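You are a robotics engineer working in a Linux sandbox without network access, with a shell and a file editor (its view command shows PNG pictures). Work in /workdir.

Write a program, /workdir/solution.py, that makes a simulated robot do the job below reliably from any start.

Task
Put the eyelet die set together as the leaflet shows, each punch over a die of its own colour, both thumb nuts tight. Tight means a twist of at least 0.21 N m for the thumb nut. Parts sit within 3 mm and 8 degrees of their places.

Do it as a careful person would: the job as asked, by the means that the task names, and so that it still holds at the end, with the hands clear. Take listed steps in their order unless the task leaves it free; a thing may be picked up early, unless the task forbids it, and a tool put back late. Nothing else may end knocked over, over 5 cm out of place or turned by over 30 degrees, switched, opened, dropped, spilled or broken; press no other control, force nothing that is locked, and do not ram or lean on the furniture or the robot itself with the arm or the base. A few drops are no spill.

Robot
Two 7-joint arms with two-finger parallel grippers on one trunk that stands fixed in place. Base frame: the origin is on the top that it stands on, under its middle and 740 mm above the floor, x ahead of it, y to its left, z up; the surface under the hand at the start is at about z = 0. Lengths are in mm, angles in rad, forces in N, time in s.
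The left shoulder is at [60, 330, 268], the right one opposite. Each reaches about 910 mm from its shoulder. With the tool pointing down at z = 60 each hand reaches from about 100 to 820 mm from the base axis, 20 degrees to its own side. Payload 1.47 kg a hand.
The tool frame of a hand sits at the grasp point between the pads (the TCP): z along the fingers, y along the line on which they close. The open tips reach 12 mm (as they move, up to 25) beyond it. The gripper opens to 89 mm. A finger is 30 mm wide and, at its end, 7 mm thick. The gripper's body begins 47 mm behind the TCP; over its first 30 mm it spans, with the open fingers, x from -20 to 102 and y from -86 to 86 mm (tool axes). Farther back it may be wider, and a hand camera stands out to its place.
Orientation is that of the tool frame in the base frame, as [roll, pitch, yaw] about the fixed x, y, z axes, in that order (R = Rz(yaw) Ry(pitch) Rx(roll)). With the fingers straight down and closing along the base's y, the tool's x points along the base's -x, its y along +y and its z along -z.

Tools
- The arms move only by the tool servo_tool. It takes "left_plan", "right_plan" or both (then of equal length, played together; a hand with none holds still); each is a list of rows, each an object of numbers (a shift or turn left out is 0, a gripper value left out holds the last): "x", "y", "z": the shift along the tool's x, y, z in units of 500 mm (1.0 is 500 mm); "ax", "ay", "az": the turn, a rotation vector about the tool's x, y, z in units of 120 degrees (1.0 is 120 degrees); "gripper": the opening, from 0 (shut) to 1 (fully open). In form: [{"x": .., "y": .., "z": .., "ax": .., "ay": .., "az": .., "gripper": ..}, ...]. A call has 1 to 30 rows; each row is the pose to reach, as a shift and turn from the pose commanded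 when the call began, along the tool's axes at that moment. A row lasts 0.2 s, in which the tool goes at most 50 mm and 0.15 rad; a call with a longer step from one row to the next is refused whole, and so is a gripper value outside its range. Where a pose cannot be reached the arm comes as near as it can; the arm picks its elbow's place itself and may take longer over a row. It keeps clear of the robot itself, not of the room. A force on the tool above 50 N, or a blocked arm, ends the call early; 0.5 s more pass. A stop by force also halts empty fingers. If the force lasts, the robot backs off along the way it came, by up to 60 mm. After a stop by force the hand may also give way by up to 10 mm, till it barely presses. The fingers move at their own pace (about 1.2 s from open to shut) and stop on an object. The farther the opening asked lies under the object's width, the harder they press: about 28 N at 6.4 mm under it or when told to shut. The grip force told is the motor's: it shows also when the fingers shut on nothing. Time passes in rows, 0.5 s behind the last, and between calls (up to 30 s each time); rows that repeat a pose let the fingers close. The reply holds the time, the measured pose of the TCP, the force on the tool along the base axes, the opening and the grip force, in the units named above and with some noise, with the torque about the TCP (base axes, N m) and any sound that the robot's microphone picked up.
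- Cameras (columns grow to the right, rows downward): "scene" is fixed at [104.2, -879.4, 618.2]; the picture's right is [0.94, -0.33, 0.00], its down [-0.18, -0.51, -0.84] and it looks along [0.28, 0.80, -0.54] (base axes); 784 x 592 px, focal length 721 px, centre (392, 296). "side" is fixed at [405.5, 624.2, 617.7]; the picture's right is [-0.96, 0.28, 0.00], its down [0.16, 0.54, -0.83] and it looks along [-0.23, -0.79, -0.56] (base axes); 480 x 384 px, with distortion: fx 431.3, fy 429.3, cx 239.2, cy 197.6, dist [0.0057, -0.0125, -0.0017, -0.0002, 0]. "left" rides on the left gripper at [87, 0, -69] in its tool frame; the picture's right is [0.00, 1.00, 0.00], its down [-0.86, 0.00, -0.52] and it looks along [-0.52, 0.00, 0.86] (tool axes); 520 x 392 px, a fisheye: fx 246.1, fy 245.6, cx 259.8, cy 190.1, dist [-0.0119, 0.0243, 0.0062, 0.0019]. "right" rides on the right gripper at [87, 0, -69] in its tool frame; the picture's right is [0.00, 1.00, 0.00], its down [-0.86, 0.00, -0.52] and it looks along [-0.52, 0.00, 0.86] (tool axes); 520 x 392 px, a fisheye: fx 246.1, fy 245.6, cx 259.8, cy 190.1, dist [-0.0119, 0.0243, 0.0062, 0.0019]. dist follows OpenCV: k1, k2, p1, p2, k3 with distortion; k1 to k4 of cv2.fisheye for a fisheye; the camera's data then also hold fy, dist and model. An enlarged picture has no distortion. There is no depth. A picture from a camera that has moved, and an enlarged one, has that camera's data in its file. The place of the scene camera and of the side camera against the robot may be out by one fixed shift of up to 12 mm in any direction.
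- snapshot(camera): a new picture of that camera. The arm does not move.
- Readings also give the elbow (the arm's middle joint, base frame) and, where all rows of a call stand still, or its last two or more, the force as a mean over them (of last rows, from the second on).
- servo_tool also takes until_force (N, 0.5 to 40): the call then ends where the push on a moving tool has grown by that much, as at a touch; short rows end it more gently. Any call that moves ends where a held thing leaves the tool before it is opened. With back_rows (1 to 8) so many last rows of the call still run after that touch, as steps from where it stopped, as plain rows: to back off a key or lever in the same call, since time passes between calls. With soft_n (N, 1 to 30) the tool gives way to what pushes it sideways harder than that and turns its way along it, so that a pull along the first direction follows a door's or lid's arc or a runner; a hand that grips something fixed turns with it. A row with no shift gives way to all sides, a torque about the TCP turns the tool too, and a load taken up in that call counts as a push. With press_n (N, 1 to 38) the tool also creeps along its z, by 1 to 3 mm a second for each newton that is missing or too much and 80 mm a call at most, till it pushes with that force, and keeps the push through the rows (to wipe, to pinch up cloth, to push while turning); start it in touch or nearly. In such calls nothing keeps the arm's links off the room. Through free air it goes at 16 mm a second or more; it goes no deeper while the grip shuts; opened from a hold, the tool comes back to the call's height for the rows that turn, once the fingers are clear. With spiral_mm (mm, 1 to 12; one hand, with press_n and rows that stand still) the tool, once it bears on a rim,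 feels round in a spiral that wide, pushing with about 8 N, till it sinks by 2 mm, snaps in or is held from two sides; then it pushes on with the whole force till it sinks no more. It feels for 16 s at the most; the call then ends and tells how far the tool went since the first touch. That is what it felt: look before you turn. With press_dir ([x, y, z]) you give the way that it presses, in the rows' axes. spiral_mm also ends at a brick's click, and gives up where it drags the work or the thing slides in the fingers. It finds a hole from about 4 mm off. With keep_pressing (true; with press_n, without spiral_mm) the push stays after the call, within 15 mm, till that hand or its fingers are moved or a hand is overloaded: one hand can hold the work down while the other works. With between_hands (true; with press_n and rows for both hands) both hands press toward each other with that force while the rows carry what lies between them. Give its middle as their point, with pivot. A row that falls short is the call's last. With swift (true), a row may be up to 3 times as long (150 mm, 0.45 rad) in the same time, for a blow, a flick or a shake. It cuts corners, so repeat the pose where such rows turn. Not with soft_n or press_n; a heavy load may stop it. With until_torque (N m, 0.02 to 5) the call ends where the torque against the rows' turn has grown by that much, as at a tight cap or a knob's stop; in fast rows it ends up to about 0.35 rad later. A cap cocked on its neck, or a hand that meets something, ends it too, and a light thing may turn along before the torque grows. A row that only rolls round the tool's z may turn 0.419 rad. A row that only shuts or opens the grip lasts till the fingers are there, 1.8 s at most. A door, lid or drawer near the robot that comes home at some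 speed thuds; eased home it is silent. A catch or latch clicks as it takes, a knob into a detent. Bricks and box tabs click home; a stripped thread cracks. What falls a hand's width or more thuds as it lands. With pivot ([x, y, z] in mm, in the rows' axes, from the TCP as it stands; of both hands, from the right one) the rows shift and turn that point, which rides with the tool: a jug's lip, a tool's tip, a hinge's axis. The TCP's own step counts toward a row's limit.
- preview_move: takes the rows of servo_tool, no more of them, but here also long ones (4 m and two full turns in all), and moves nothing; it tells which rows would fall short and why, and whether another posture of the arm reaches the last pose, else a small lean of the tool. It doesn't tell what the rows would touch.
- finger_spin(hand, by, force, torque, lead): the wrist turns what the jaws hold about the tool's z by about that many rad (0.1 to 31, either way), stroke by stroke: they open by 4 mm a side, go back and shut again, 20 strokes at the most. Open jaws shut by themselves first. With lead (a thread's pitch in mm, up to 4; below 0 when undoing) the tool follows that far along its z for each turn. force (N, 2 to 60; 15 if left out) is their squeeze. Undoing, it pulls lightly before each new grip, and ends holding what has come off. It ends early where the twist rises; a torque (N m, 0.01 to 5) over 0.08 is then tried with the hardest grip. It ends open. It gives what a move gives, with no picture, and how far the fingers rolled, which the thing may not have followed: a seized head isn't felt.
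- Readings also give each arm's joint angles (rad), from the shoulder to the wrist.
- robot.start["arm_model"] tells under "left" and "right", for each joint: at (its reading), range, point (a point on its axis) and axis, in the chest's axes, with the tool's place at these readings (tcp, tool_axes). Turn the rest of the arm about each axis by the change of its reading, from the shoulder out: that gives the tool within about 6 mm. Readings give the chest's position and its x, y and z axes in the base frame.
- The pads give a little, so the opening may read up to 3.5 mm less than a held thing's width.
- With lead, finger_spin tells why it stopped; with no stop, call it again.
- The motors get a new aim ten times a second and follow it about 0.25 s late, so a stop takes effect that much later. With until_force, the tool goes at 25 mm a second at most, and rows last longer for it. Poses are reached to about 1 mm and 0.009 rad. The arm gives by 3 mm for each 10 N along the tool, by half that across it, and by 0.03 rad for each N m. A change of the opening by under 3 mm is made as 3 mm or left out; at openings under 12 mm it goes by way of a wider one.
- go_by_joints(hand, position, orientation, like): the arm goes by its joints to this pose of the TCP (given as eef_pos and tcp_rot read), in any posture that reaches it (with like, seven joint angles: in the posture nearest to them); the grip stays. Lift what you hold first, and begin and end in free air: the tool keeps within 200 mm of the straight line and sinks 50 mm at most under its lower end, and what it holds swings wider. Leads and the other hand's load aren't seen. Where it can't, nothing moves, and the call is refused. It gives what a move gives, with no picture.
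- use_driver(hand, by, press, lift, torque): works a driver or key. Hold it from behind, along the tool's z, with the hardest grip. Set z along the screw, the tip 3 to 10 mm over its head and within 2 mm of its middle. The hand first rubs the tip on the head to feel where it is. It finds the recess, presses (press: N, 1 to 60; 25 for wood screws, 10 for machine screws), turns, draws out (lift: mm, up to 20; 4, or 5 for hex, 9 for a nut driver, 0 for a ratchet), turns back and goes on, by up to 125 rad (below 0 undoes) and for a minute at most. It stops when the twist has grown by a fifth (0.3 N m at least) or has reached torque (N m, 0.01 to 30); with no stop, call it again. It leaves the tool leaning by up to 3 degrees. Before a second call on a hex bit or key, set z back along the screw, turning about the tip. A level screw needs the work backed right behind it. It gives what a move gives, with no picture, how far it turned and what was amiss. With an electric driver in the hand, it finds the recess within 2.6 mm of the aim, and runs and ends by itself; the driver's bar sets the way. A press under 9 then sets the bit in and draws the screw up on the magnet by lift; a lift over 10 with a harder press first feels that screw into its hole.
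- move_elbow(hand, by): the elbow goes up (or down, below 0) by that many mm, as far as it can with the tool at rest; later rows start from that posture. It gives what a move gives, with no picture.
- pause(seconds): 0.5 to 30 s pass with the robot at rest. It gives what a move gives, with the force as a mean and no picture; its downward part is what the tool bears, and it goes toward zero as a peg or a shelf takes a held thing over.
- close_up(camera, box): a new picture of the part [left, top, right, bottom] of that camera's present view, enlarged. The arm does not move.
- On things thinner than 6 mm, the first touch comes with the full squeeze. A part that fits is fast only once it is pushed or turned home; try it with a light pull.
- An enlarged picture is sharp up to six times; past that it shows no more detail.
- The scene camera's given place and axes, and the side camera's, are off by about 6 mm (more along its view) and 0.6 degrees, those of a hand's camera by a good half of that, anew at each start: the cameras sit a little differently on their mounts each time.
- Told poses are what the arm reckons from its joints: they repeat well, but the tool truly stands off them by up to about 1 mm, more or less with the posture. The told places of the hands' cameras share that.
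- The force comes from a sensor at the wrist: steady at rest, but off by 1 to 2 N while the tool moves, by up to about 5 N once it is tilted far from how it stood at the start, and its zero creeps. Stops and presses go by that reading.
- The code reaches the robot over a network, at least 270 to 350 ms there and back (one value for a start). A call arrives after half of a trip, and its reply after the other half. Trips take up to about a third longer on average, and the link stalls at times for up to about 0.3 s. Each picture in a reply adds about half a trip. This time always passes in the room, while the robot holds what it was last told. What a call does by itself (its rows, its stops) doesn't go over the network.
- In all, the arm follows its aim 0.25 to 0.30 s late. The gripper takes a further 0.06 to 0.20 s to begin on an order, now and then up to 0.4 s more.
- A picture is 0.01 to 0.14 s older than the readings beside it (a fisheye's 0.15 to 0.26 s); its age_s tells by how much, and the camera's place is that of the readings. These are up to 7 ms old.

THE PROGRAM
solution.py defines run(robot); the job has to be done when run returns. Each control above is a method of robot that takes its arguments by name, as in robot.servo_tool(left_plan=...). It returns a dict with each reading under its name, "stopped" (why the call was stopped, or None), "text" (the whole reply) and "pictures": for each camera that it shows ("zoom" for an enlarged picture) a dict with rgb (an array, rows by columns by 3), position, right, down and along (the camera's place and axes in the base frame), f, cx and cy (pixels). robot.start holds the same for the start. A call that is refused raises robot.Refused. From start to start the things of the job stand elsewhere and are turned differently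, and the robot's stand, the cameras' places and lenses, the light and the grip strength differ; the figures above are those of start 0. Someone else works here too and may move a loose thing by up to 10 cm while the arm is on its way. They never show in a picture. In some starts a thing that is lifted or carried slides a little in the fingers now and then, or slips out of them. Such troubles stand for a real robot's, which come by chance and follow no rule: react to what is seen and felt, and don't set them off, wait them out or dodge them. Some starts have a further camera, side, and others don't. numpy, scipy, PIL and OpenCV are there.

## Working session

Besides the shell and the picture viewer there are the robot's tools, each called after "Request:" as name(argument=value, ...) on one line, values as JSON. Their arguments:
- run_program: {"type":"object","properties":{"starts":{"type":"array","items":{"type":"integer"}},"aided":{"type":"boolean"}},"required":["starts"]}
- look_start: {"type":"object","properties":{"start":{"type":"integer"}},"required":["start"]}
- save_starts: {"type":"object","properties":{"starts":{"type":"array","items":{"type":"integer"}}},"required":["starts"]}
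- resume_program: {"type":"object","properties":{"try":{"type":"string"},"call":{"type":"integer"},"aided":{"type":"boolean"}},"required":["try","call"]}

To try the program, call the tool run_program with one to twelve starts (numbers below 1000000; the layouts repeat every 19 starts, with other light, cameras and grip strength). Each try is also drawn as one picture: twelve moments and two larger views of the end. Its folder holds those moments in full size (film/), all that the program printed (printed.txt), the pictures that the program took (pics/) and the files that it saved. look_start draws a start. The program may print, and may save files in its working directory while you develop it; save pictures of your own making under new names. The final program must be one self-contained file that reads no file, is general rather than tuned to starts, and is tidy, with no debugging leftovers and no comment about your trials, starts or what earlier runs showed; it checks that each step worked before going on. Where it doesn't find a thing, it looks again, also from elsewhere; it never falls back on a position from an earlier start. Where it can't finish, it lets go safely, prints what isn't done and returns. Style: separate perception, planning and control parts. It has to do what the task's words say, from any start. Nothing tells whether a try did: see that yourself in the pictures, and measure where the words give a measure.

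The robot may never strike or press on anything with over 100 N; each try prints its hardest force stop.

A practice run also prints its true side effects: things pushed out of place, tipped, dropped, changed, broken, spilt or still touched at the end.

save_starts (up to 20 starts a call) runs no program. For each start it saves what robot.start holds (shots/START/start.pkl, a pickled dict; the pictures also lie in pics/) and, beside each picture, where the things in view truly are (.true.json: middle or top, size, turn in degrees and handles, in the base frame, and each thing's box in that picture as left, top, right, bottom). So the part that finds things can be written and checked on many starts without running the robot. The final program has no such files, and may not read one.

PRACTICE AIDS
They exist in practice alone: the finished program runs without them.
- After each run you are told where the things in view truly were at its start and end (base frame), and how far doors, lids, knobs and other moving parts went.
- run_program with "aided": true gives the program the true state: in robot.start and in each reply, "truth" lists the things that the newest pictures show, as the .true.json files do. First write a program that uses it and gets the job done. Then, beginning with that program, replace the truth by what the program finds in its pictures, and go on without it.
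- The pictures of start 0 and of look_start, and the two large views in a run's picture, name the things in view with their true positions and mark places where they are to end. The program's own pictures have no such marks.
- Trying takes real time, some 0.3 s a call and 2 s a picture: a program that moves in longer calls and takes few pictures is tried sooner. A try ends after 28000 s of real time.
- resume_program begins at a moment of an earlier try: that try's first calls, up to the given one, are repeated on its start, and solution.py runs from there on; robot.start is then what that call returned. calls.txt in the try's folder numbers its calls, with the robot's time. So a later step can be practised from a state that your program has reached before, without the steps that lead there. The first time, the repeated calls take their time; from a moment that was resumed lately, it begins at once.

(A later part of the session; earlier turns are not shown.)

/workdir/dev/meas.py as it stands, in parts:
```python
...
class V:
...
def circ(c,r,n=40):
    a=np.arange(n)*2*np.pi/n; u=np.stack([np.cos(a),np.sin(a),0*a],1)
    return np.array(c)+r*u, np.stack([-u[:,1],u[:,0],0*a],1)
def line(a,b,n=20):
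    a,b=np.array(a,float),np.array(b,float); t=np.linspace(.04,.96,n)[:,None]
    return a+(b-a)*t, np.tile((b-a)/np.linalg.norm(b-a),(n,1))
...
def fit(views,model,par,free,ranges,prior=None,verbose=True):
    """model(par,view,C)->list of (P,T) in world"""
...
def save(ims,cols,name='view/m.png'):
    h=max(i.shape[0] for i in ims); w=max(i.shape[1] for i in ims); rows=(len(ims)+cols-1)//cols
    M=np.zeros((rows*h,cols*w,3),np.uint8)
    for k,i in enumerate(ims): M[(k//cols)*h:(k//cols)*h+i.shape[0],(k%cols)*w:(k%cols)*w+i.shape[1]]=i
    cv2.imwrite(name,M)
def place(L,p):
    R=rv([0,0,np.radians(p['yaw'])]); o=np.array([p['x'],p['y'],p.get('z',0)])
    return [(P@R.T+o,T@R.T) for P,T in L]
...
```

View /workdir/view/m1.png

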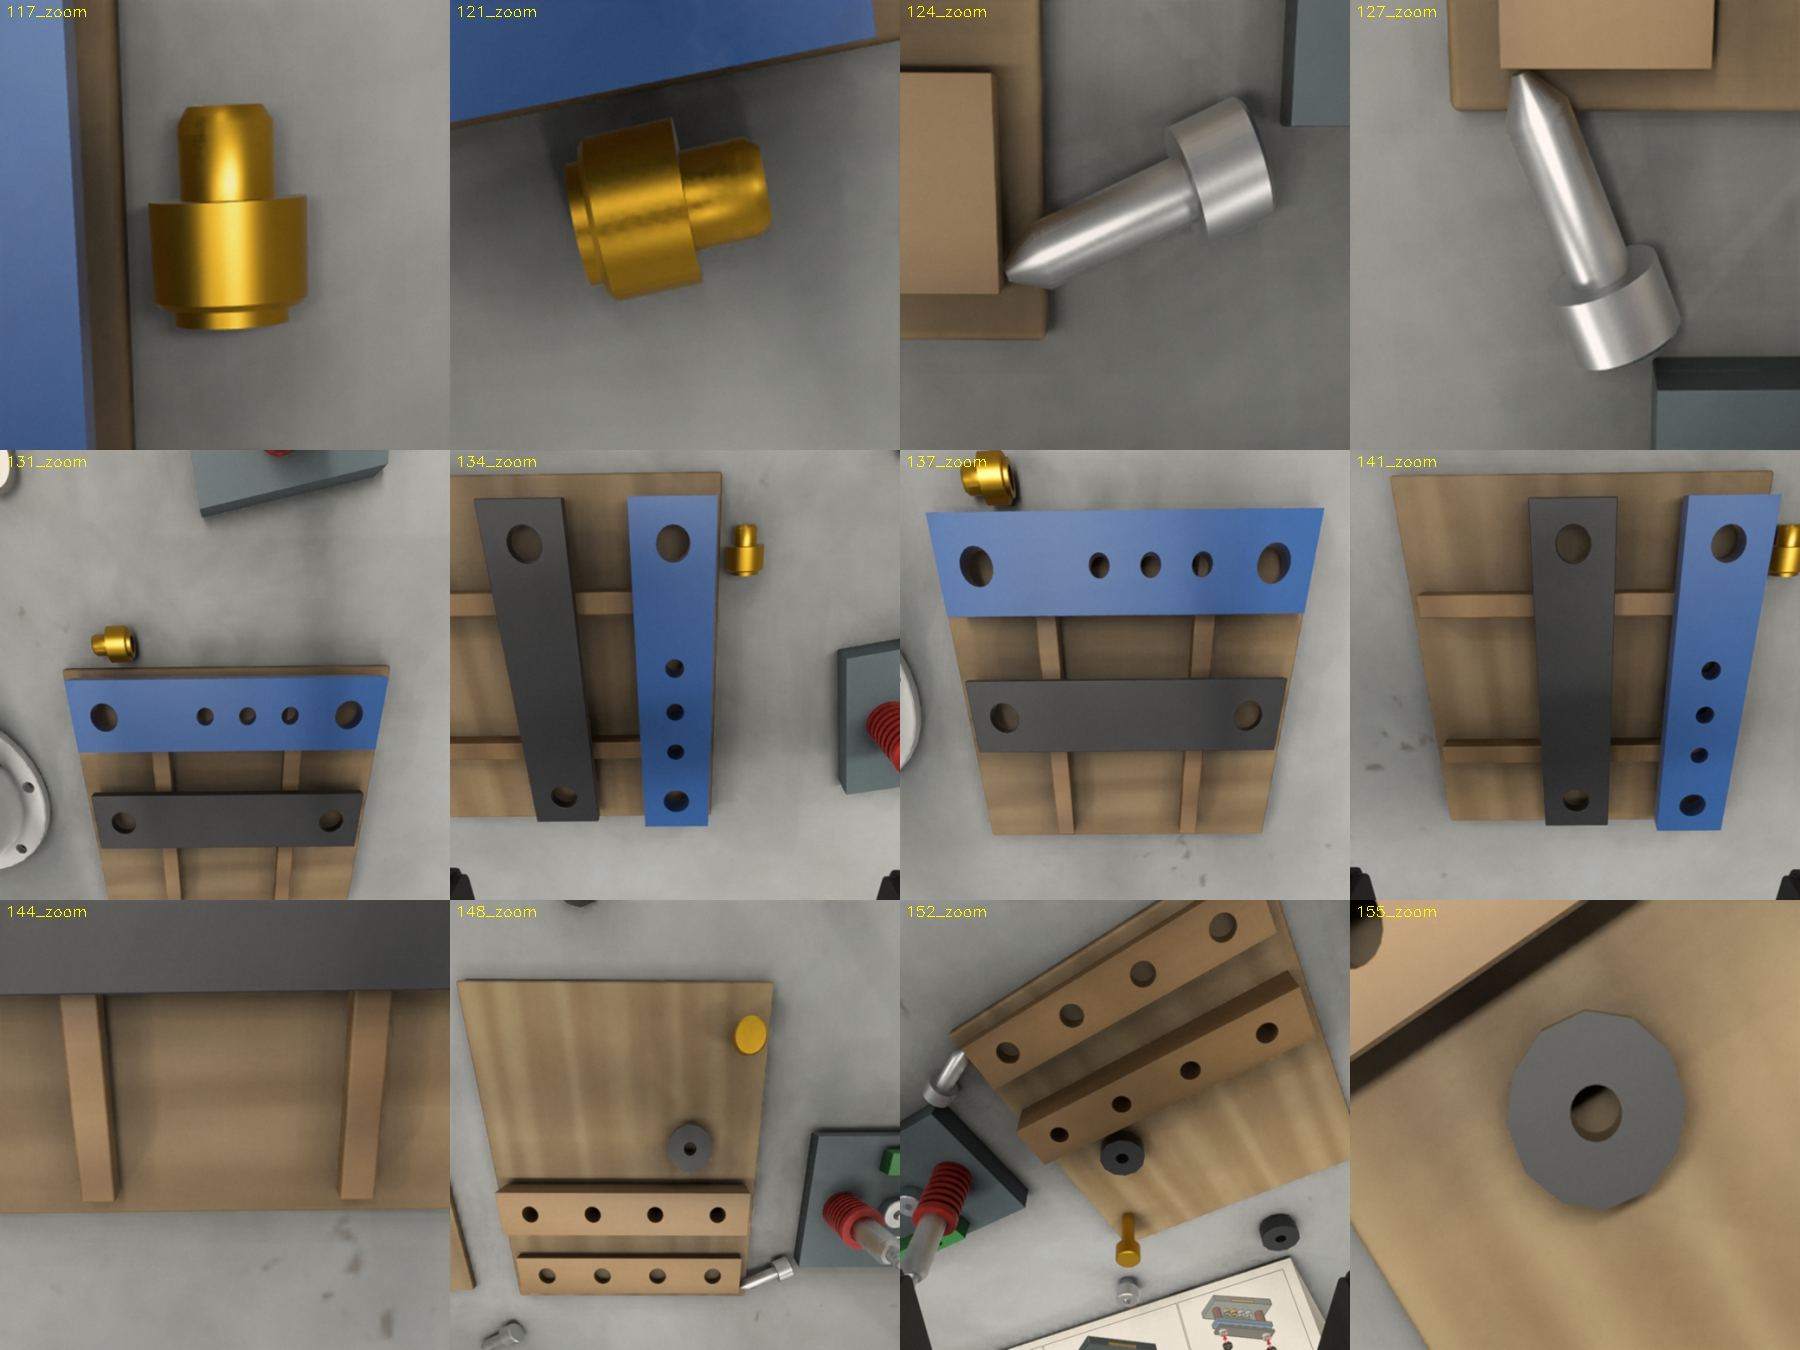

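View /workdir/view/m.png

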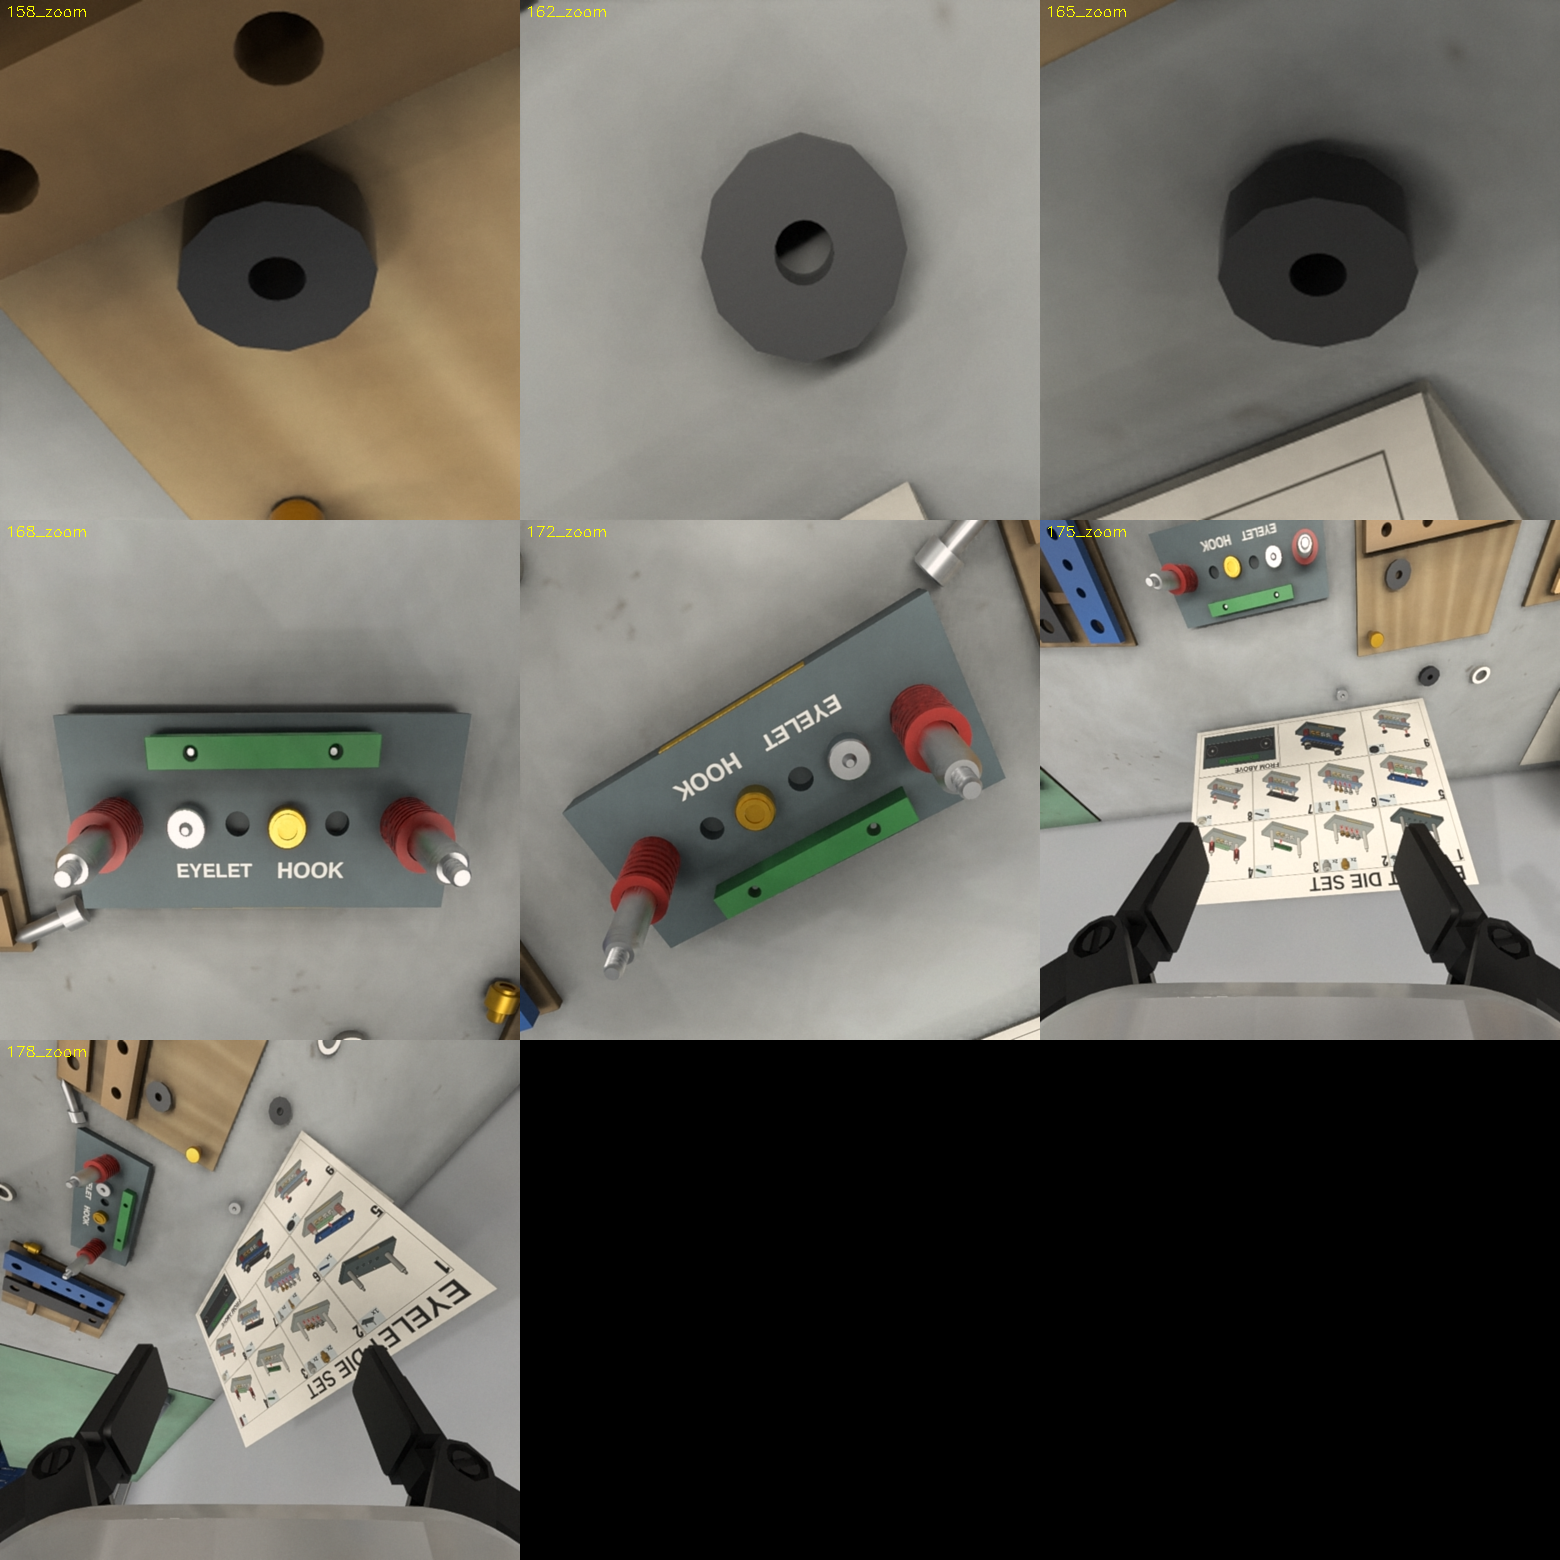

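```bash
cd /workdir; cat dev/lib0.py dev/kin0.py dev/exp0.py dev/meas.py; cut -c1-200 /tmp/base.py | sed -n 140,226p
```

```text
import numpy as np, cv2, pickle, time
from scipy.spatial.transform import Rotation as Rot
def Rz(a): return Rot.from_rotvec([0,0,a]).as_matrix()
def Ry(a): return Rot.from_rotvec([0,a,0]).as_matrix()
def Rx(a): return Rot.from_rotvec([a,0,0]).as_matrix()
DOWN=np.diag([-1.,1.,-1.])
class H:
    def __init__(s,robot,side):
        s.r=robot; s.side=side; s.last=robot.start
        s.p,s.R=s.meas()
    def meas(s):
        return np.array(s.last[s.side+'_eef_pos']), Rot.from_euler('xyz',s.last[s.side+'_tcp_rot']).as_matrix()
    def move(s,p,R=None,g=None,v=45,**kw):
        p=np.array(p,float); R=s.R if R is None else R
        d=s.R.T@(p-s.p); w=Rot.from_matrix(s.R.T@R).as_rotvec()
        n=int(max(1,np.ceil(np.linalg.norm(d)/v),np.ceil(np.linalg.norm(w)/0.14)))
        rows=[]
        for i in range(1,n+1):
            a=d*i/n/500; b=w*i/n/(2*np.pi/3)
            row=dict(x=a[0],y=a[1],z=a[2],ax=b[0],ay=b[1],az=b[2])
            if g is not None: row['gripper']=g
            rows.append({k:float(x) for k,x in row.items()})
        s.last=s.r.servo_tool(**{s.side+'_plan':rows},**kw)
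        s.p,s.R=p,R
        return s.last
def proj(c,P):
    d=np.asarray(P,float)-c['position']
    x,y,z=d@c['right'],d@c['down'],d@c['along']
    if c.get('model')=='fisheye':
        r=np.hypot(x,y); th=np.arctan2(r,z); k=c['dist']
        t=th*(1+k[0]*th**2+k[1]*th**4+k[2]*th**6+k[3]*th**8)/np.maximum(r,1e-9)
        return np.stack([c['cx']+c['f']*x*t,c['cy']+c['fy']*y*t],-1)
    return np.stack([c['cx']+c['f']*x/z,c['cy']+c['f']*y/z],-1)
def zoom_at(robot,h,P,half):
    c=dict(robot.start['pictures'][h.side])
    p,R=h.meas()
    c['position']=p+R@[87,0,-69]; c['right']=R@[0,1,0]; c['down']=R@[-0.856,0,-0.517]; c['along']=R@[-0.517,0,0.856]
    u=proj(c,P); s=half*246/np.linalg.norm(np.array(P)-c['position'])
    b=[max(0,u[0]-s),max(0,u[1]-s),min(520,u[0]+s),min(392,u[1]+s)]
    return robot.close_up(camera=h.side,box=[float(x) for x in b])
def zoom_scene(robot,P,half,cam='scene'):
    c=robot.start['pictures'][cam]
    u=proj(c,P); s=half*c['f']/np.linalg.norm(np.array(P)-c['position'])
    H_,W_=c['rgb'].shape[:2]
    b=[max(0,u[0]-s),max(0,u[1]-s*.75),min(W_,u[0]+s),min(H_,u[1]+s*.75)]
    return robot.close_up(camera=cam,box=[float(x) for x in b])
def both(robot,hs,ps,Rs,v=45):
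    plans={}
    n=1
    dw=[]
    for h,p,R in zip(hs,ps,Rs):
        d=h.R.T@(np.array(p,float)-h.p); w=Rot.from_matrix(h.R.T@R).as_rotvec(); dw.append((d,w))
        n=int(max(n,np.ceil(np.linalg.norm(d)/v),np.ceil(np.linalg.norm(w)/0.14)))
    for h,p,R,(d,w) in zip(hs,ps,Rs,dw):
        rows=[]
        for i in list(range(1,n+1))+[n]:
            a=d*i/n/500; b=w*i/n/(2*np.pi/3)
            rows.append({k:float(x) for k,x in dict(x=a[0],y=a[1],z=a[2],ax=b[0],ay=b[1],az=b[2]).items()})
        plans[h.side+'_plan']=rows; h.p,h.R=np.array(p,float),R
    r=robot.servo_tool(**plans)
    for h in hs: h.last=r
    return r
CAM=np.array([87.,0,-69])
def rodr(a,t):
    K=np.array([[0,-a[2],a[1]],[a[2],0,-a[0]],[-a[1],a[0],0]])
    return np.eye(3)+np.sin(t)*K+(1-np.cos(t))*K@K
class Kin:
    def __init__(s,start,side):
        m=start['arm_model'][side]
        C=np.array(start['chest axes']).T; c=np.array(start['chest position'])
        s.at=np.array(m['at']); s.lim=np.array(m['range'])
        s.pt=np.array(m['point'])@C.T+c; s.ax=np.array(m['axis'])@C.T; s.ax/=np.linalg.norm(s.ax,axis=1)[:,None]
        s.tcp=C@np.array(m['tcp'])+c; s.R=C@np.array(m['tool_axes']).T
    def fk(s,q):
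        R=np.eye(3); t=np.zeros(3); P=[];A=[]
        for i in range(7):
            P.append(R@s.pt[i]+t); A.append(R@s.ax[i])
            Q=rodr(s.ax[i],q[i]-s.at[i]); t=t+R@(s.pt[i]-Q@s.pt[i]); R=R@Q
        return R@s.tcp+t,R@s.R,np.array(P),np.array(A)
    def ik(s,p,R,q0,fix3=True):
        q=np.array(q0,float)
        for it in range(100):
            pp,RR,P,A=s.fk(q)
            e=np.r_[(p-pp)/300,Rot.from_matrix(R@RR.T).as_rotvec()]
            if np.linalg.norm(e)<1e-4: break
            J=np.vstack([np.cross(A,pp-P).T/300,A.T]); J[:,2]=0
            dq=J.T@np.linalg.solve(J@J.T+1e-3*np.eye(6),e)
            q+=dq*min(1,0.4/np.abs(dq).max())
        q[6]=(q[6]+np.pi)%(2*np.pi)-np.pi
        return q,np.linalg.norm(e)
    def solve(s,p,R):
        d=p-R[:,2]*247-s.pt[0]
        a=np.arctan2(d[1],d[0])*np.sign(s.ax[0][2])
        best=None
        for q7 in (0,2,-2):
            q,e=s.ik(p,R,[a,-0.2,0,2.0,0,1.3,q7])
            if e<1e-3 and np.all(q>s.lim[:,0]) and np.all(q<s.lim[:,1]): return q
        return None
def goj(robot,h,p,R):
    k=Kin(robot.start,h.side); q=k.solve(np.array(p,float),R)
    kw={} if q is None else dict(like=[float(x) for x in q])
    h.last=robot.go_by_joints(hand=h.side,position=[float(x) for x in p],orientation=[float(x) for x in Rot.from_matrix(R).as_euler('xyz')],**kw)
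    h.p,h.R=np.array(p,float),R
    print('goj t',h.last['t'],h.last['stopped'],None if q is None else q.round(2),h.last[h.side+'_joint angles'],(h.meas()[0]-h.p).round(1))
    return h.last
VIEW=np.array([-0.517,0,0.856])
def look_pose(P,dist,yaw,tilt=0.,off=0.):
    """tool pose whose camera sees P at dist; yaw = heading of tool x; off = degrees above the picture centre"""
    R=Rz(yaw)@np.diag([1.,-1,-1])@Ry(np.radians(tilt))
    v=Ry(np.radians(off))@VIEW
    return np.array(P,float)-R@(v*dist+CAM),R
FLIP=np.diag([1.,-1,-1])
def tip(gap): return -30+np.sqrt(55**2-(gap/2-9)**2)
def brief(h,tag):
    r=h.last; s=h.side
    extra=[l for l in r['text'].split('\n') if not l.startswith(('left','right','chest','t:'))]
    print(f"{tag}: t={r['t']} stop={r['stopped']} p={r[s+'_eef_pos']} F={r[s+'_ft_force']} M={r[s+'_moment']} gap={r[s+'_finger_gap']} gf={r[s+'_finger_force']}",extra or '')
def sync(h): h.p,_=h.meas()
def grip(h,g):
    h.move(h.p,g=g); brief(h,f'grip {g:.2f}')
def rows_still(n=1,**k): return [dict(x=0.,**k) for _ in range(n)]
LOG=[]
def keep(h,r,tag):
    pic=list(r['pictures'].values())[0]
    LOG.append(dict(tag=tag,side=h.side,read={k:v for k,v in h.last.items() if k not in('pictures','text','truth','arm_model')},pic=pic))
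def inhand(robot,h,tag,half=35,z=20):
    p,R=h.meas(); keep(h,zoom_at(robot,h,p+R[:,2]*z,half),tag)
def pick(robot,h,xy,ztip,dia,yaw,tag,zs=190):
    R=Rz(np.radians(yaw))@FLIP
    goj(robot,h,[*xy,zs],R); grip(h,(dia+16)/88.7)
    z=ztip+tip(dia)
    h.move([*xy,z+25]); h.move([*xy,z],until_force=8); brief(h,'down')
    grip(h,0); h.move([*xy,zs]); brief(h,'up'); inhand(robot,h,tag)
    return z
def put(robot,h,xy,z,depth,dia,yaw,tag,zs=190,spiral=True):
    R=Rz(np.radians(yaw))@FLIP
    goj(robot,h,[*xy,max(zs,z+depth+10)],R); h.move([*xy,z+depth+6]); h.move(h.p); inhand(robot,h,tag+' hover',45,30)
    h.move([*xy,z-3],until_force=6); brief(h,f'insert to {z:.1f}')
    sync(h)
    if h.p[2]>z+1.5 and spiral:
        h.last=robot.servo_tool(**{h.side+'_plan':rows_still(3)},press_n=10,spiral_mm=4); brief(h,'spiral'); sync(h)
    grip(h,(dia+10)/88.7); h.move([*h.p[:2],max(zs,z+30)]); brief(h,'left')
"""dev-only: measure geometry by multi-view edge fitting"""
import numpy as np, cv2, pickle
from scipy.spatial.transform import Rotation as Rot
from scipy.optimize import least_squares
np.set_printoptions(suppress=True,precision=2,linewidth=200)
def rv(w): return Rot.from_rotvec(w).as_matrix()
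class V:
    def __init__(s,pic):
        s.rgb=pic['rgb']; s.C=np.array(pic['position'],float)
        R=np.stack([pic['right'],pic['down'],pic['along']],1); u,_,vt=np.linalg.svd(R); s.R=u@vt
        s.f=pic['f']; s.c=np.array([pic['cx'],pic['cy']])-0.5
        g=cv2.GaussianBlur(s.rgb.astype(np.float32),(0,0),0.8)
        s.gx=cv2.Scharr(g,-1,1,0)/32; s.gy=cv2.Scharr(g,-1,0,1)/32
    def cam(s,d): return s.C+s.R@d[:3], s.R@rv(d[3:6]/200)
    def proj(s,P,d):
        C,R=s.cam(d); Q=(P-C)@R
        return Q[...,:2]/Q[...,2:]*s.f+s.c
    def search(s,uv,n,rng):
        t=np.arange(-rng,rng+.01,0.5); X=(uv[:,None]+t[None,:,None]*n[:,None]).astype(np.float32)
        gx=cv2.remap(s.gx,X[...,0],X[...,1],cv2.INTER_LINEAR); gy=cv2.remap(s.gy,X[...,0],X[...,1],cv2.INTER_LINEAR)
        m=np.linalg.norm(gx*n[:,None,:1]+gy*n[:,None,1:],axis=2)
        pk=(m[:,1:-1]>=m[:,:-2])&(m[:,1:-1]>=m[:,2:])
        k=np.argmax(pk*m[:,1:-1]*np.exp(-0.5*(t[1:-1]/(rng*.7))**2),1)+1; i=np.arange(len(k))
        a,b,c=m[i,k-1],m[i,k],m[i,k+1]
        off=t[k]+0.5*0.5*(a-c)/np.minimum(a-2*b+c,-1e-6)
        ok=pk[i,k-1]&(b>2)&(uv>3).all(1)&(uv<np.array(s.rgb.shape[1::-1])-4).all(1)
        return off,ok,b
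def circ(c,r,n=40):
    a=np.arange(n)*2*np.pi/n; u=np.stack([np.cos(a),np.sin(a),0*a],1)
    return np.array(c)+r*u, np.stack([-u[:,1],u[:,0],0*a],1)
def line(a,b,n=20):
    a,b=np.array(a,float),np.array(b,float); t=np.linspace(.04,.96,n)[:,None]
    return a+(b-a)*t, np.tile((b-a)/np.linalg.norm(b-a),(n,1))
def sil(c,r0,z0,r1,z1,C,n=12):
    d=C[:2]-np.array(c[:2]); a=np.arctan2(d[1],d[0]); out=[]
    k=(r1-r0)/(z1-z0)
    b=np.arccos(np.clip((r0+k*(C[2]-z0))/np.linalg.norm(d),-1,1))
    for s in (-1,1):
        u=np.array([np.cos(a+s*b),np.sin(a+s*b)])
        out.append(line([*(c[:2]+r0*u),z0],[*(c[:2]+r1*u),z1],n))
    return out
def fit(views,model,par,free,ranges,prior=None,verbose=True):
    """model(par,view,C)->list of (P,T) in world"""
    par=dict(par)
    def dl(p): return np.array([p.get('d%d'%i,0.) for i in range(6)])
    def pts(p,v):
        L=model(p,v,v.cam(dl(p))[0]); return np.vstack([l[0] for l in L]),np.vstack([l[1] for l in L])
    for rng in ranges:
        obs=[]
        for v in views:
            P,T=pts(par,v); uv=v.proj(P,dl(par)); t=v.proj(P+.01*T,dl(par))-uv; t/=np.linalg.norm(t,axis=1)[:,None]
            n=np.stack([-t[:,1],t[:,0]],1); ppm=v.f/np.linalg.norm(P.mean(0)-v.C)
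            off,ok,b=v.search(uv,n,max(2.,np.round(rng*ppm))); obs.append((uv+off[:,None]*n,n,ok,ppm))
        def res(x):
            p=dict(par); p.update(zip(free,x)); r=[]
            for v,(q,n,ok,ppm) in zip(views,obs):
                r.append((((v.proj(pts(p,v)[0],dl(p))-q)*n).sum(1)/ppm)[ok])
            if prior: r.append(np.array([(p[k]-m)/s*0.3 for k,(m,s) in prior.items()]))
            return np.concatenate(r)
        o=least_squares(res,[par[k] for k in free],loss='cauchy',f_scale=max(0.15,rng/4),max_nfev=15)
        par.update(zip(free,o.x))
    if verbose: print('med',np.median(np.abs(o.fun)).round(3),{k:round(float(par[k]),2) for k in free})
    ims=[]
    for v in views:
        im=cv2.resize(v.rgb[:,:,::-1],None,fx=1.5,fy=1.5,interpolation=cv2.INTER_CUBIC)
        for u in v.proj(pts(par,v)[0],dl(par)):
            if np.abs(u).max()<5000: cv2.circle(im,tuple(int(x) for x in ((u+.5)*1.5-.5)*16),12,(255,0,255),-1,cv2.LINE_AA,4)
        ims.append(im)
    return par,ims
def save(ims,cols,name='view/m.png'):
    h=max(i.shape[0] for i in ims); w=max(i.shape[1] for i in ims); rows=(len(ims)+cols-1)//cols
    M=np.zeros((rows*h,cols*w,3),np.uint8)
    for k,i in enumerate(ims): M[(k//cols)*h:(k//cols)*h+i.shape[0],(k%cols)*w:(k%cols)*w+i.shape[1]]=i
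    cv2.imwrite(name,M)
def place(L,p):
    R=rv([0,0,np.radians(p['yaw'])]); o=np.array([p['x'],p['y'],p.get('z',0)])
    return [(P@R.T+o,T@R.T) for P,T in L]
def local(C,p):
    R=rv([0,0,np.radians(p['yaw'])]); return (C-np.array([p['x'],p['y'],p.get('z',0)]))@R
    if h.p[2]>z+1.5 and spiral:
        h.last=robot.servo_tool(**{h.side+'_plan':rows_still(3)},press_n=10,spiral_mm=4); brief(h,'spiral'); sync(h)
    grip(h,(dia+10)/88.7); h.move([*h.p[:2],max(zs,z+30)]); brief(h,'left')
"""dev-only: measure geometry by multi-view edge fitting"""
import numpy as np, cv2, pickle
from scipy.spatial.transform import Rotation as Rot
from scipy.optimize import least_squares
np.set_printoptions(suppress=True,precision=2,linewidth=200)
def rv(w): return Rot.from_rotvec(w).as_matrix()
class V:
    def __init__(s,pic):
        s.rgb=pic['rgb']; s.C=np.array(pic['position'],float)
        R=np.stack([pic['right'],pic['down'],pic['along']],1); u,_,vt=np.linalg.svd(R); s.R=u@vt
        s.f=pic['f']; s.c=np.array([pic['cx'],pic['cy']])-0.5
        g=cv2.GaussianBlur(s.rgb.astype(np.float32),(0,0),0.8)
        s.gx=cv2.Scharr(g,-1,1,0)/32; s.gy=cv2.Scharr(g,-1,0,1)/32
    def cam(s,d): return s.C+s.R@d[:3], s.R@rv(d[3:6]/200)
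    def proj(s,P,d):
        C,R=s.cam(d); Q=(P-C)@R
        return Q[...,:2]/Q[...,2:]*s.f+s.c
    def search(s,uv,n,rng):
        t=np.arange(-rng,rng+.01,0.5); X=(uv[:,None]+t[None,:,None]*n[:,None]).astype(np.float32)
        gx=cv2.remap(s.gx,X[...,0],X[...,1],cv2.INTER_LINEAR); gy=cv2.remap(s.gy,X[...,0],X[...,1],cv2.INTER_LINEAR)
        m=np.linalg.norm(gx*n[:,None,:1]+gy*n[:,None,1:],axis=2)
        pk=(m[:,1:-1]>=m[:,:-2])&(m[:,1:-1]>=m[:,2:])
        k=np.argmax(pk*m[:,1:-1]*np.exp(-0.5*(t[1:-1]/(rng*.7))**2),1)+1; i=np.arange(len(k))
        a,b,c=m[i,k-1],m[i,k],m[i,k+1]
        off=t[k]+0.5*0.5*(a-c)/np.minimum(a-2*b+c,-1e-6)
        ok=pk[i,k-1]&(b>2)&(uv>3).all(1)&(uv<np.array(s.rgb.shape[1::-1])-4).all(1)
        return off,ok,b
def circ(c,r,n=40):
    a=np.arange(n)*2*np.pi/n; u=np.stack([np.cos(a),np.sin(a),0*a],1)
    return np.array(c)+r*u, np.stack([-u[:,1],u[:,0],0*a],1)
def line(a,b,n=20):
    a,b=np.array(a,float),np.array(b,float); t=np.linspace(.04,.96,n)[:,None]
    return a+(b-a)*t, np.tile((b-a)/np.linalg.norm(b-a),(n,1))
def sil(c,r0,z0,r1,z1,C,n=12):
    d=C[:2]-np.array(c[:2]); a=np.arctan2(d[1],d[0]); out=[]
    k=(r1-r0)/(z1-z0)
    b=np.arccos(np.clip((r0+k*(C[2]-z0))/np.linalg.norm(d),-1,1))
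    for s in (-1,1):
        u=np.array([np.cos(a+s*b),np.sin(a+s*b)])
        out.append(line([*(c[:2]+r0*u),z0],[*(c[:2]+r1*u),z1],n))
    return out
def fit(views,model,par,free,ranges,prior=None,verbose=True):
    """model(par,view,C)->list of (P,T) in world"""
    par=dict(par)
    def dl(p): return np.array([p.get('d%d'%i,0.) for i in range(6)])
    def pts(p,v):
        L=model(p,v,v.cam(dl(p))[0]); return np.vstack([l[0] for l in L]),np.vstack([l[1] for l in L])
    for rng in ranges:
        obs=[]
        for v in views:
            P,T=pts(par,v); uv=v.proj(P,dl(par)); t=v.proj(P+.01*T,dl(par))-uv; t/=np.linalg.norm(t,axis=1)[:,None]
            n=np.stack([-t[:,1],t[:,0]],1); ppm=v.f/np.linalg.norm(P.mean(0)-v.C)
            off,ok,b=v.search(uv,n,max(2.,np.round(rng*ppm))); obs.append((uv+off[:,None]*n,n,ok,ppm))
        def res(x):
            p=dict(par); p.update(zip(free,x)); r=[]
            for v,(q,n,ok,ppm) in zip(views,obs):
                r.append((((v.proj(pts(p,v)[0],dl(p))-q)*n).sum(1)/ppm)[ok])
            if prior: r.append(np.array([(p[k]-m)/s*0.3 for k,(m,s) in prior.items()]))
            return np.concatenate(r)
        o=least_squares(res,[par[k] for k in free],loss='cauchy',f_scale=max(0.15,rng/4),max_nfev=15)
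        par.update(zip(free,o.x))
    if verbose: print('med',np.median(np.abs(o.fun)).round(3),{k:round(float(par[k]),2) for k in free})
    ims=[]
    for v in views:
        im=cv2.resize(v.rgb[:,:,::-1],None,fx=1.5,fy=1.5,interpolation=cv2.INTER_CUBIC)
        for u in v.proj(pts(par,v)[0],dl(par)):
            if np.abs(u).max()<5000: cv2.circle(im,tuple(int(x) for x in ((u+.5)*1.5-.5)*16),12,(255,0,255),-1,cv2.LINE_AA,4)
        ims.append(im)
    return par,ims
def save(ims,cols,name='view/m.png'):
    h=max(i.shape[0] for i in ims); w=max(i.shape[1] for i in ims); rows=(len(ims)+cols-1)//cols
    M=np.zeros((rows*h,cols*w,3),np.uint8)
    for k,i in enumerate(ims): M[(k//cols)*h:(k//cols)*h+i.shape[0],(k%cols)*w:(k%cols)*w+i.shape[1]]=i
    cv2.imwrite(name,M)
def place(L,p):
    R=rv([0,0,np.radians(p['yaw'])]); o=np.array([p['x'],p['y'],p.get('z',0)])
    return [(P@R.T+o,T@R.T) for P,T in L]
def local(C,p):
    R=rv([0,0,np.radians(p['yaw'])]); return (C-np.array([p['x'],p['y'],p.get('z',0)]))@R
DL={'d0': -0.95, 'd1': 0.82, 'd2': 4.33, 'd3': -0.5, 'd4': 0.21, 'd5': -0.45}
_Kin=Kin
START={'arm_model': {'left': {'at': [1.11614, -0.74473, -0.65851, 2.27905, -0.4297, 1.49889, -2.50909], 'range': [[-3.05433, 3.05433], [-2.02458, 2.05949], [-3.05433, 3.05433], [-0.05236, 3.15905], [-
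Kin=lambda s,side:_Kin(START,side)
FISH={'f': 246.1, 'cx': 259.8, 'cy': 190.1, 'fy': 245.6, 'dist': np.array([-0.0119,  0.0243,  0.0062,  0.0019]), 'model': 'fisheye'}
```

```bash
cd /workdir; sed -n 226,260p solution.py | cut -c1-220; ls shots/4 shots/4/pics; cat shots/4/pics/*scene.true.json | head -c 3500; cat runs/010_start4/printed.txt | tail -30 | cut -c1-200
```

```text
FISH={'f': 246.1, 'cx': 259.8, 'cy': 190.1, 'fy': 245.6, 'dist': np.array([-0.0119,  0.0243,  0.0062,  0.0019]), 'model': 'fisheye'}
def views(robot,h,P,half,tag,specs):
    out=[]
    for yaw,dist,tilt,off in specs:
        p,R=look_pose(P,dist,np.radians(yaw),tilt,off)
        try: goj(robot,h,p,R)
        except robot.Refused as e: print(tag,p.round(),e); continue
        h.move(p,R)
        keep(h,zoom_at(robot,h,P,half),tag); out.append(V(LOG[-1]['pic']))
    return out
def run(robot):
    h,L=H(robot,'right'),H(robot,'left')
    try:
        grip(h,1)
        views(robot,h,[204,-252,10],25,'hdie lying',[(170,230,0,28),(-110,230,0,20)])
        views(robot,h,[257,23,12],32,'epunch lying',[(0,260,0,28),(90,260,0,20)])
        views(robot,h,[268,-301,35],110,'holder',[(80,260,0,20),(170,280,0,10)])
        views(robot,h,[256,-374,30],110,'striker',[(80,260,0,20),(170,280,0,10)])
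        views(robot,h,[246,-436,30],65,'fence',[(80,260,0,20),(170,280,-10,5)])
        views(robot,h,[345,95,15],130,'rack',[(0,330,0,20),(150,330,-10,5)])
        views(robot,h,[357,83,15],35,'nut1',[(150,260,0,25),(150,300,-10,0)])
        views(robot,h,[495,148,8],35,'nut2',[(150,260,0,25),(150,300,-10,0)])
        views(robot,h,[318,-101,20],115,'shoe',[(0,330,0,20),(150,330,0,10)])
        views(robot,h,[600,-80,100],300,'leaflet',[(170,420,-10,0),(120,420,-10,0)])
        views(robot,h,[340,300,10],200,'heel',[(150,420,-10,0)])
    finally:
        pickle.dump(dict(log=LOG),open('log.pkl','wb'))
shots/4:
pics
start.pkl

shots/4/pics:
000_left.json
000_left.png
000_left.true.json
000_right.json
000_right.png
000_right.true.json
000_scene.json
000_scene.png
000_scene.true.json
000_side.json
000_side.png
000_side.true.json
{"time_s": 0.0, "things": [{"name": "die shoe", "centre": [321.0, -100.0, 60.0], "size": [200.0, 95.0, 121.0], "yaw": -90.0, "tilt": 0, "foot_top_z": [0.0, 121.0], "box": [316, 220, 462, 367]}, {"name": "eyelet die", "centre": [500.0, 9.0, 13.0], "size": [20.0, 20.0, 26.0], "yaw": -159.0, "tilt": 0, "foot_top_z": [0.0, 26.0], "box": [240, 277, 255, 295]}, {"name": "eyelet punch", "centre": [192.0, 255.0, 7.0], "size": [18.0, 18.0, 44.0], "yaw": 28.0, "tilt": 81, "foot_top_z": [-5.0, 20.0]}, {"name": "eyelet die", "centre": [189.0, 86.0, 13.0], "size": [20.0, 20.0, 26.0], "yaw": -23.0, "tilt": 0, "foot_top_z": [0.0, 26.0], "box": [360, 430, 377, 450]}, {"name": "eyelet punch", "centre": [257.0, 23.0, 12.0], "size": [18.0, 18.0, 44.0], "yaw": 21.0, "tilt": 98, "foot_top_z": [-2.0, 26.0], "box": [356, 365, 376, 393]}, {"name": "hook die", "centre": [231.0, -90.0, 11.0], "size": [20.0, 20.0, 22.0], "yaw": 38.0, "tilt": 0, "foot_top_z": [0.0, 22.0], "box":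 [428, 331, 443, 350]}, {"name": "hook punch", "centre": [419.0, 55.0, 31.0], "size": [18.0, 18.0, 44.0], "yaw": 118.0, "tilt": 0, "foot_top_z": [9.0, 53.0], "box": [250, 307, 265, 336]}, {"name": "hook die", "centre": [450.0, -13.0, 11.0], "size": [20.0, 20.0, 22.0], "yaw": 29.0, "tilt": 0, "foot_top_z": [0.0, 22.0], "box": [275, 285, 290, 303]}, {"name": "hook punch", "centre": [67.0, 71.0, 22.0], "size": [18.0, 18.0, 44.0], "yaw": -141.0, "tilt": 0, "foot_top_z": [0.0, 44.0], "box": [449, 472, 466, 502]}, {"name": "die spring", "centre": [447.0, -61.0, 22.0], "size": [27.0, 27.0, 44.0], "yaw": -125.0, "tilt": 0, "foot_top_z": [0.0, 44.0], "box": [297, 256, 318, 291]}, {"name": "nylon collar", "centre": [167.0, -161.0, 5.0], "size": [26.0, 26.0, 10.0], "yaw": 18.0, "tilt": 0, "foot_top_z": [0.0, 10.0], "box": [495, 330, 515, 349]}, {"name": "die spring", "centre": [138.0, 53.0, 22.0], "size": [27.0, 27.0, 44.0], "yaw": 97.0, "tilt": 0, "foot_top_z": [0.0, 44.0], "box": [408, 423, 431, 463]}, {"name": "nylon collar", "centre": [509.0, 234.0, 5.0], "size": [26.0, 26.0, 10.0], "yaw": 122.0, "tilt": 0, "foot_top_z": [0.0, 10.0], "box": [100, 367, 123, 388]}, {"name": "punch holder", "centre": [268.0, -301.0, 28.0], "size": [190.0, 42.0, 14.0], "yaw": 171.0, "tilt": 0, "foot_top_z": [21.0, 35.0], "box": [454, 202, 566, 287]}, {"name": "striker plate", "centre": [256.0, -374.0, 25.0], "size": [190.0, 42.0, 8.0], "yaw": 171.0, "tilt": 0, "foot_top_z": [21.0, 29.0], "box": [489, 187, 599, 264]}, {"name": "edge fence", "centre": [246.0, -436.0, 29.0], "size": [110.0, 14.0, 16.0], "yaw": 171.0, "tilt": 0, "foot_top_z": [21.0, 37.0], "box": [541, 184, 601, 229]}]}grip 1.00: t=192.6 stop=None p=[314.6, -176.7, 190.0] F=[-0.6, 0.1, 0.2] M=[-0.01, -0.08, 0.0] gap=88.9 gf=0.0 
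goj t 197.3 None [ 0.29 -0.88  0.    2.89  0.    1.12 -2.68] [0.312, -0.881, -0.019, 2.899, -0.019, 1.119, -2.658] [-0.  -0.3 -0.5]
goj t 205.8 None [ 0.64 -1.04  0.    2.97  0.    1.21  2.56] [0.593, -1.038, 0.049, 2.971, 0.042, 1.211, 2.522] [ 0.2 -0.2 -0.2]
goj t 210.1 None [ 1.23 -0.29  0.    2.42  0.    1.02  1.23] [1.159, -0.293, 0.07, 2.417, 0.026, 1.014, 1.211] [-0.3  0.3 -0.1]
goj t 214.8 None [ 1.01 -0.29  0.    2.43  0.    1.   -0.56] [1.035, -0.293, -0.019, 2.431, -0.009, 1.002, -0.548] [-0.4 -0.1  0.1]
goj t 218.7 None [-0.04 -1.04  0.    2.81  0.    1.36 -1.43] [-0.012, -1.04, -0.023, 2.817, -0.014, 1.361, -1.414] [-0.1  0.3 -0.3]
goj t 223.2 None [ 0.16 -1.06  0.    2.81  0.    1.4  -2.81] [0.202, -1.063, -0.031, 2.805, -0.028, 1.398, -2.773] [-0.3 -0.2  0.6]
goj t 227.0 None [-0.4  -1.01  0.    2.82  0.    1.34 -1.8 ] [-0.407, -1.016, 0.003, 2.82, 0.003, 1.335, -1.799] [-0.  -0.4  0.1]
goj t 231.2 None None [0.829, -1.464, -0.628, 2.768, -0.637, 1.77, -2.356] [ 0.5  0.2 -0.1]
goj t 235.6 None [-0.67 -0.9   0.    2.77  0.    1.27 -2.07] [-0.684, -0.895, 0.012, 2.773, 0.01, 1.265, -2.072] [ 0.2 -0.3 -0.6]
fence [ 180. -424.  203.] it found no way there; nothing moved
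goj t 242.2 None [1.02 0.07 0.   1.83 0.   1.23 1.02] [0.84, 0.082, 0.19, 1.826, -0.019, 1.241, 1.035] [-0.5  0.8 -0.4]
goj t 247.6 None [ 1.24  0.17  0.    1.83 -0.19  1.18 -1.3 ] [1.14, 0.176, 0.11, 1.824, -0.204, 1.187, -1.288] [-0.1  0.  -0.2]
goj t 251.1 None [ 0.83  0.18  0.    1.89  0.    1.07 -1.78] [0.84, 0.183, -0.009, 1.883, 0.005, 1.08, -1.789] [ 0.4 -0.2 -0. ]
goj t 254.4 None [ 1.21  0.19  0.    1.93 -0.2   1.06 -1.31] [1.197, 0.187, 0.017, 1.932, -0.202, 1.061, -1.299] [-0.6 -0.  -0.1]
goj t 258.2 None [ 0.74  0.73  0.    1.09  0.    1.33 -1.87] [0.749, 0.728, -0.007, 1.089, 0.005, 1.325, -1.878] [ 0.1 -0.4 -0.8]
goj t 261.4 None [ 1.05  0.6   0.    1.35 -0.19  1.2  -1.5 ] [1.056, 0.6, -0.01, 1.353, -0.185, 1.196, -1.501] [ 0.2 -0.5 -0.4]
goj t 266.7 None [ 0.77 -0.51  0.    2.39  0.    1.27  0.77] [0.738, -0.513, 0.028, 2.384, 0.012, 1.272, 0.761] [-0.2 -0.5 -0.2]
goj t 272.4 None [ 0.82 -0.48  0.    2.4   0.    1.21 -1.8 ] [0.82, -0.478, -0.003, 2.405, -0.002, 1.215, -1.801] [-0.2 -0.1  0.1]
goj t 275.7 None [ 0.72 -0.15  0.    1.85 -0.14  1.34 -2.22] [0.728, -0.152, -0.005, 1.85, -0.136, 1.335, -2.22] [ 0.6  0.2 -0. ]
goj t 279.7 None [ 0.8   0.64  0.    0.75 -0.17  1.8  -1.32] [0.813, 0.642, -0.021, 0.747, -0.159, 1.798, -1.33] [ 0.4 -0.1 -0.4]
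heel [185. 389. 274.] it found no way there; nothing moved
```

```bash
cd /workdir; cat > /tmp/g1.py <<'E'
import sys; sys.path.insert(0,'dev')
from meas import *
LOG=pickle.load(open('runs/010_start4/log.pkl','rb'))['log']
DL={'d0': -0.95, 'd1': 0.82, 'd2': 4.33, 'd3': -0.5, 'd4': 0.21, 'd5': -0.45}
def vs(*tags): return [V(l['pic']) for l in LOG if l['tag'] in tags]
def rect(a,b,z,cx=0,cy=0):
    c=[(cx-a,cy-b,z),(cx+a,cy-b,z),(cx+a,cy+b,z),(cx-a,cy+b,z)]
    return [line(c[i],c[(i+1)%4]) for i in range(4)]
def holder(p,v,C):
    L=rect(p['a'],p['b'],p['h'])
    for s in(-1,1): L.append(circ([s*p['px'],p['py'],p['h']],p['pr']))
    for k in ('h1','h2','h3'): L.append(circ([p[k],p['hy'],p['h']],p['hr']))
    return place(L,p)
p=dict(x=265,y=-301,yaw=171,a=95,b=21,h=35,px=75,py=0,pr=8.6,h1=-39,h2=-13,h3=13,hy=0,hr=5.2,**DL)
V4=vs('holder','striker')
p,ims=fit(V4,holder,p,['x','y','yaw'],[5,3,2])
p,ims=fit(V4,holder,p,['x','y','yaw','a','b','h','px','py','pr','h1','h2','h3','hy','hr'],[2,1.5,1,.7])
def striker(p,v,C):
    L=rect(p['a'],p['b'],p['h'])
    for s in(-1,1): L.append(circ([s*p['px'],p['py'],p['h']],p['pr']))
    return place(L,p)
p=dict(x=254,y=-374,yaw=171,a=95,b=21,h=29,px=75,py=0,pr=8.6,**DL)
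p,im2=fit(V4,striker,p,['x','y','yaw'],[5,3,2])
p,im2=fit(V4,striker,p,['x','y','yaw','a','b','h','px','py','pr'],[2,1.5,1,.7])
def nut(p,v,C):
    L=[circ([0,0,p['h']],p['ri'])]
    for k in range(12):
        a,b=np.radians([30*k,30*k+30]); L.append(line([p['R']*np.cos(a),p['R']*np.sin(a),p['h']],[p['R']*np.cos(b),p['R']*np.sin(b),p['h']],6))
    return place(L,p)
im3=[]
for tag,x,y,h in(('nut1',357,83,22),('nut2',495,148,13)):
    best=None
    p=dict(x=x,y=y,yaw=0,h=h,R=15,ri=4.2,**DL)
    p,i3=fit(vs(tag),nut,p,['x','y','h'],[6,4,3,2]); p,i3=fit(vs(tag),nut,p,['x','y','h','yaw','R','ri'],[2,1.5,1,.7]); im3+=i3
save(ims[:2]+im2[2:]+im3,4)
E
python3 /tmp/g1.py
```

```text
med 0.158 {'x': 266.82, 'y': -301.64, 'yaw': 170.71}
med 0.075 {'x': 266.81, 'y': -301.63, 'yaw': 170.71, 'a': 94.86, 'b': 21.05, 'h': 34.91, 'px': 74.84, 'py': -0.01, 'pr': 8.26, 'h1': -38.94, 'h2': -12.99, 'h3': 12.98, 'hy': -0.02, 'hr': 5.14}
med 0.244 {'x': 254.83, 'y': -374.52, 'yaw': 170.7}
med 0.125 {'x': 254.82, 'y': -374.88, 'yaw': 170.7, 'a': 94.97, 'b': 20.84, 'h': 28.33, 'px': 74.85, 'py': -0.24, 'pr': 8.71}
med 0.175 {'x': 356.09, 'y': 85.96, 'h': 24.04}
med 0.062 {'x': 356.08, 'y': 85.94, 'h': 24.04, 'yaw': 7.45, 'R': 15.02, 'ri': 4.29}
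med 0.085 {'x': 494.9, 'y': 150.39, 'h': 15.09}
med 0.043 {'x': 494.94, 'y': 150.37, 'h': 15.04, 'yaw': 2.5, 'R': 15.03, 'ri': 4.29}
```

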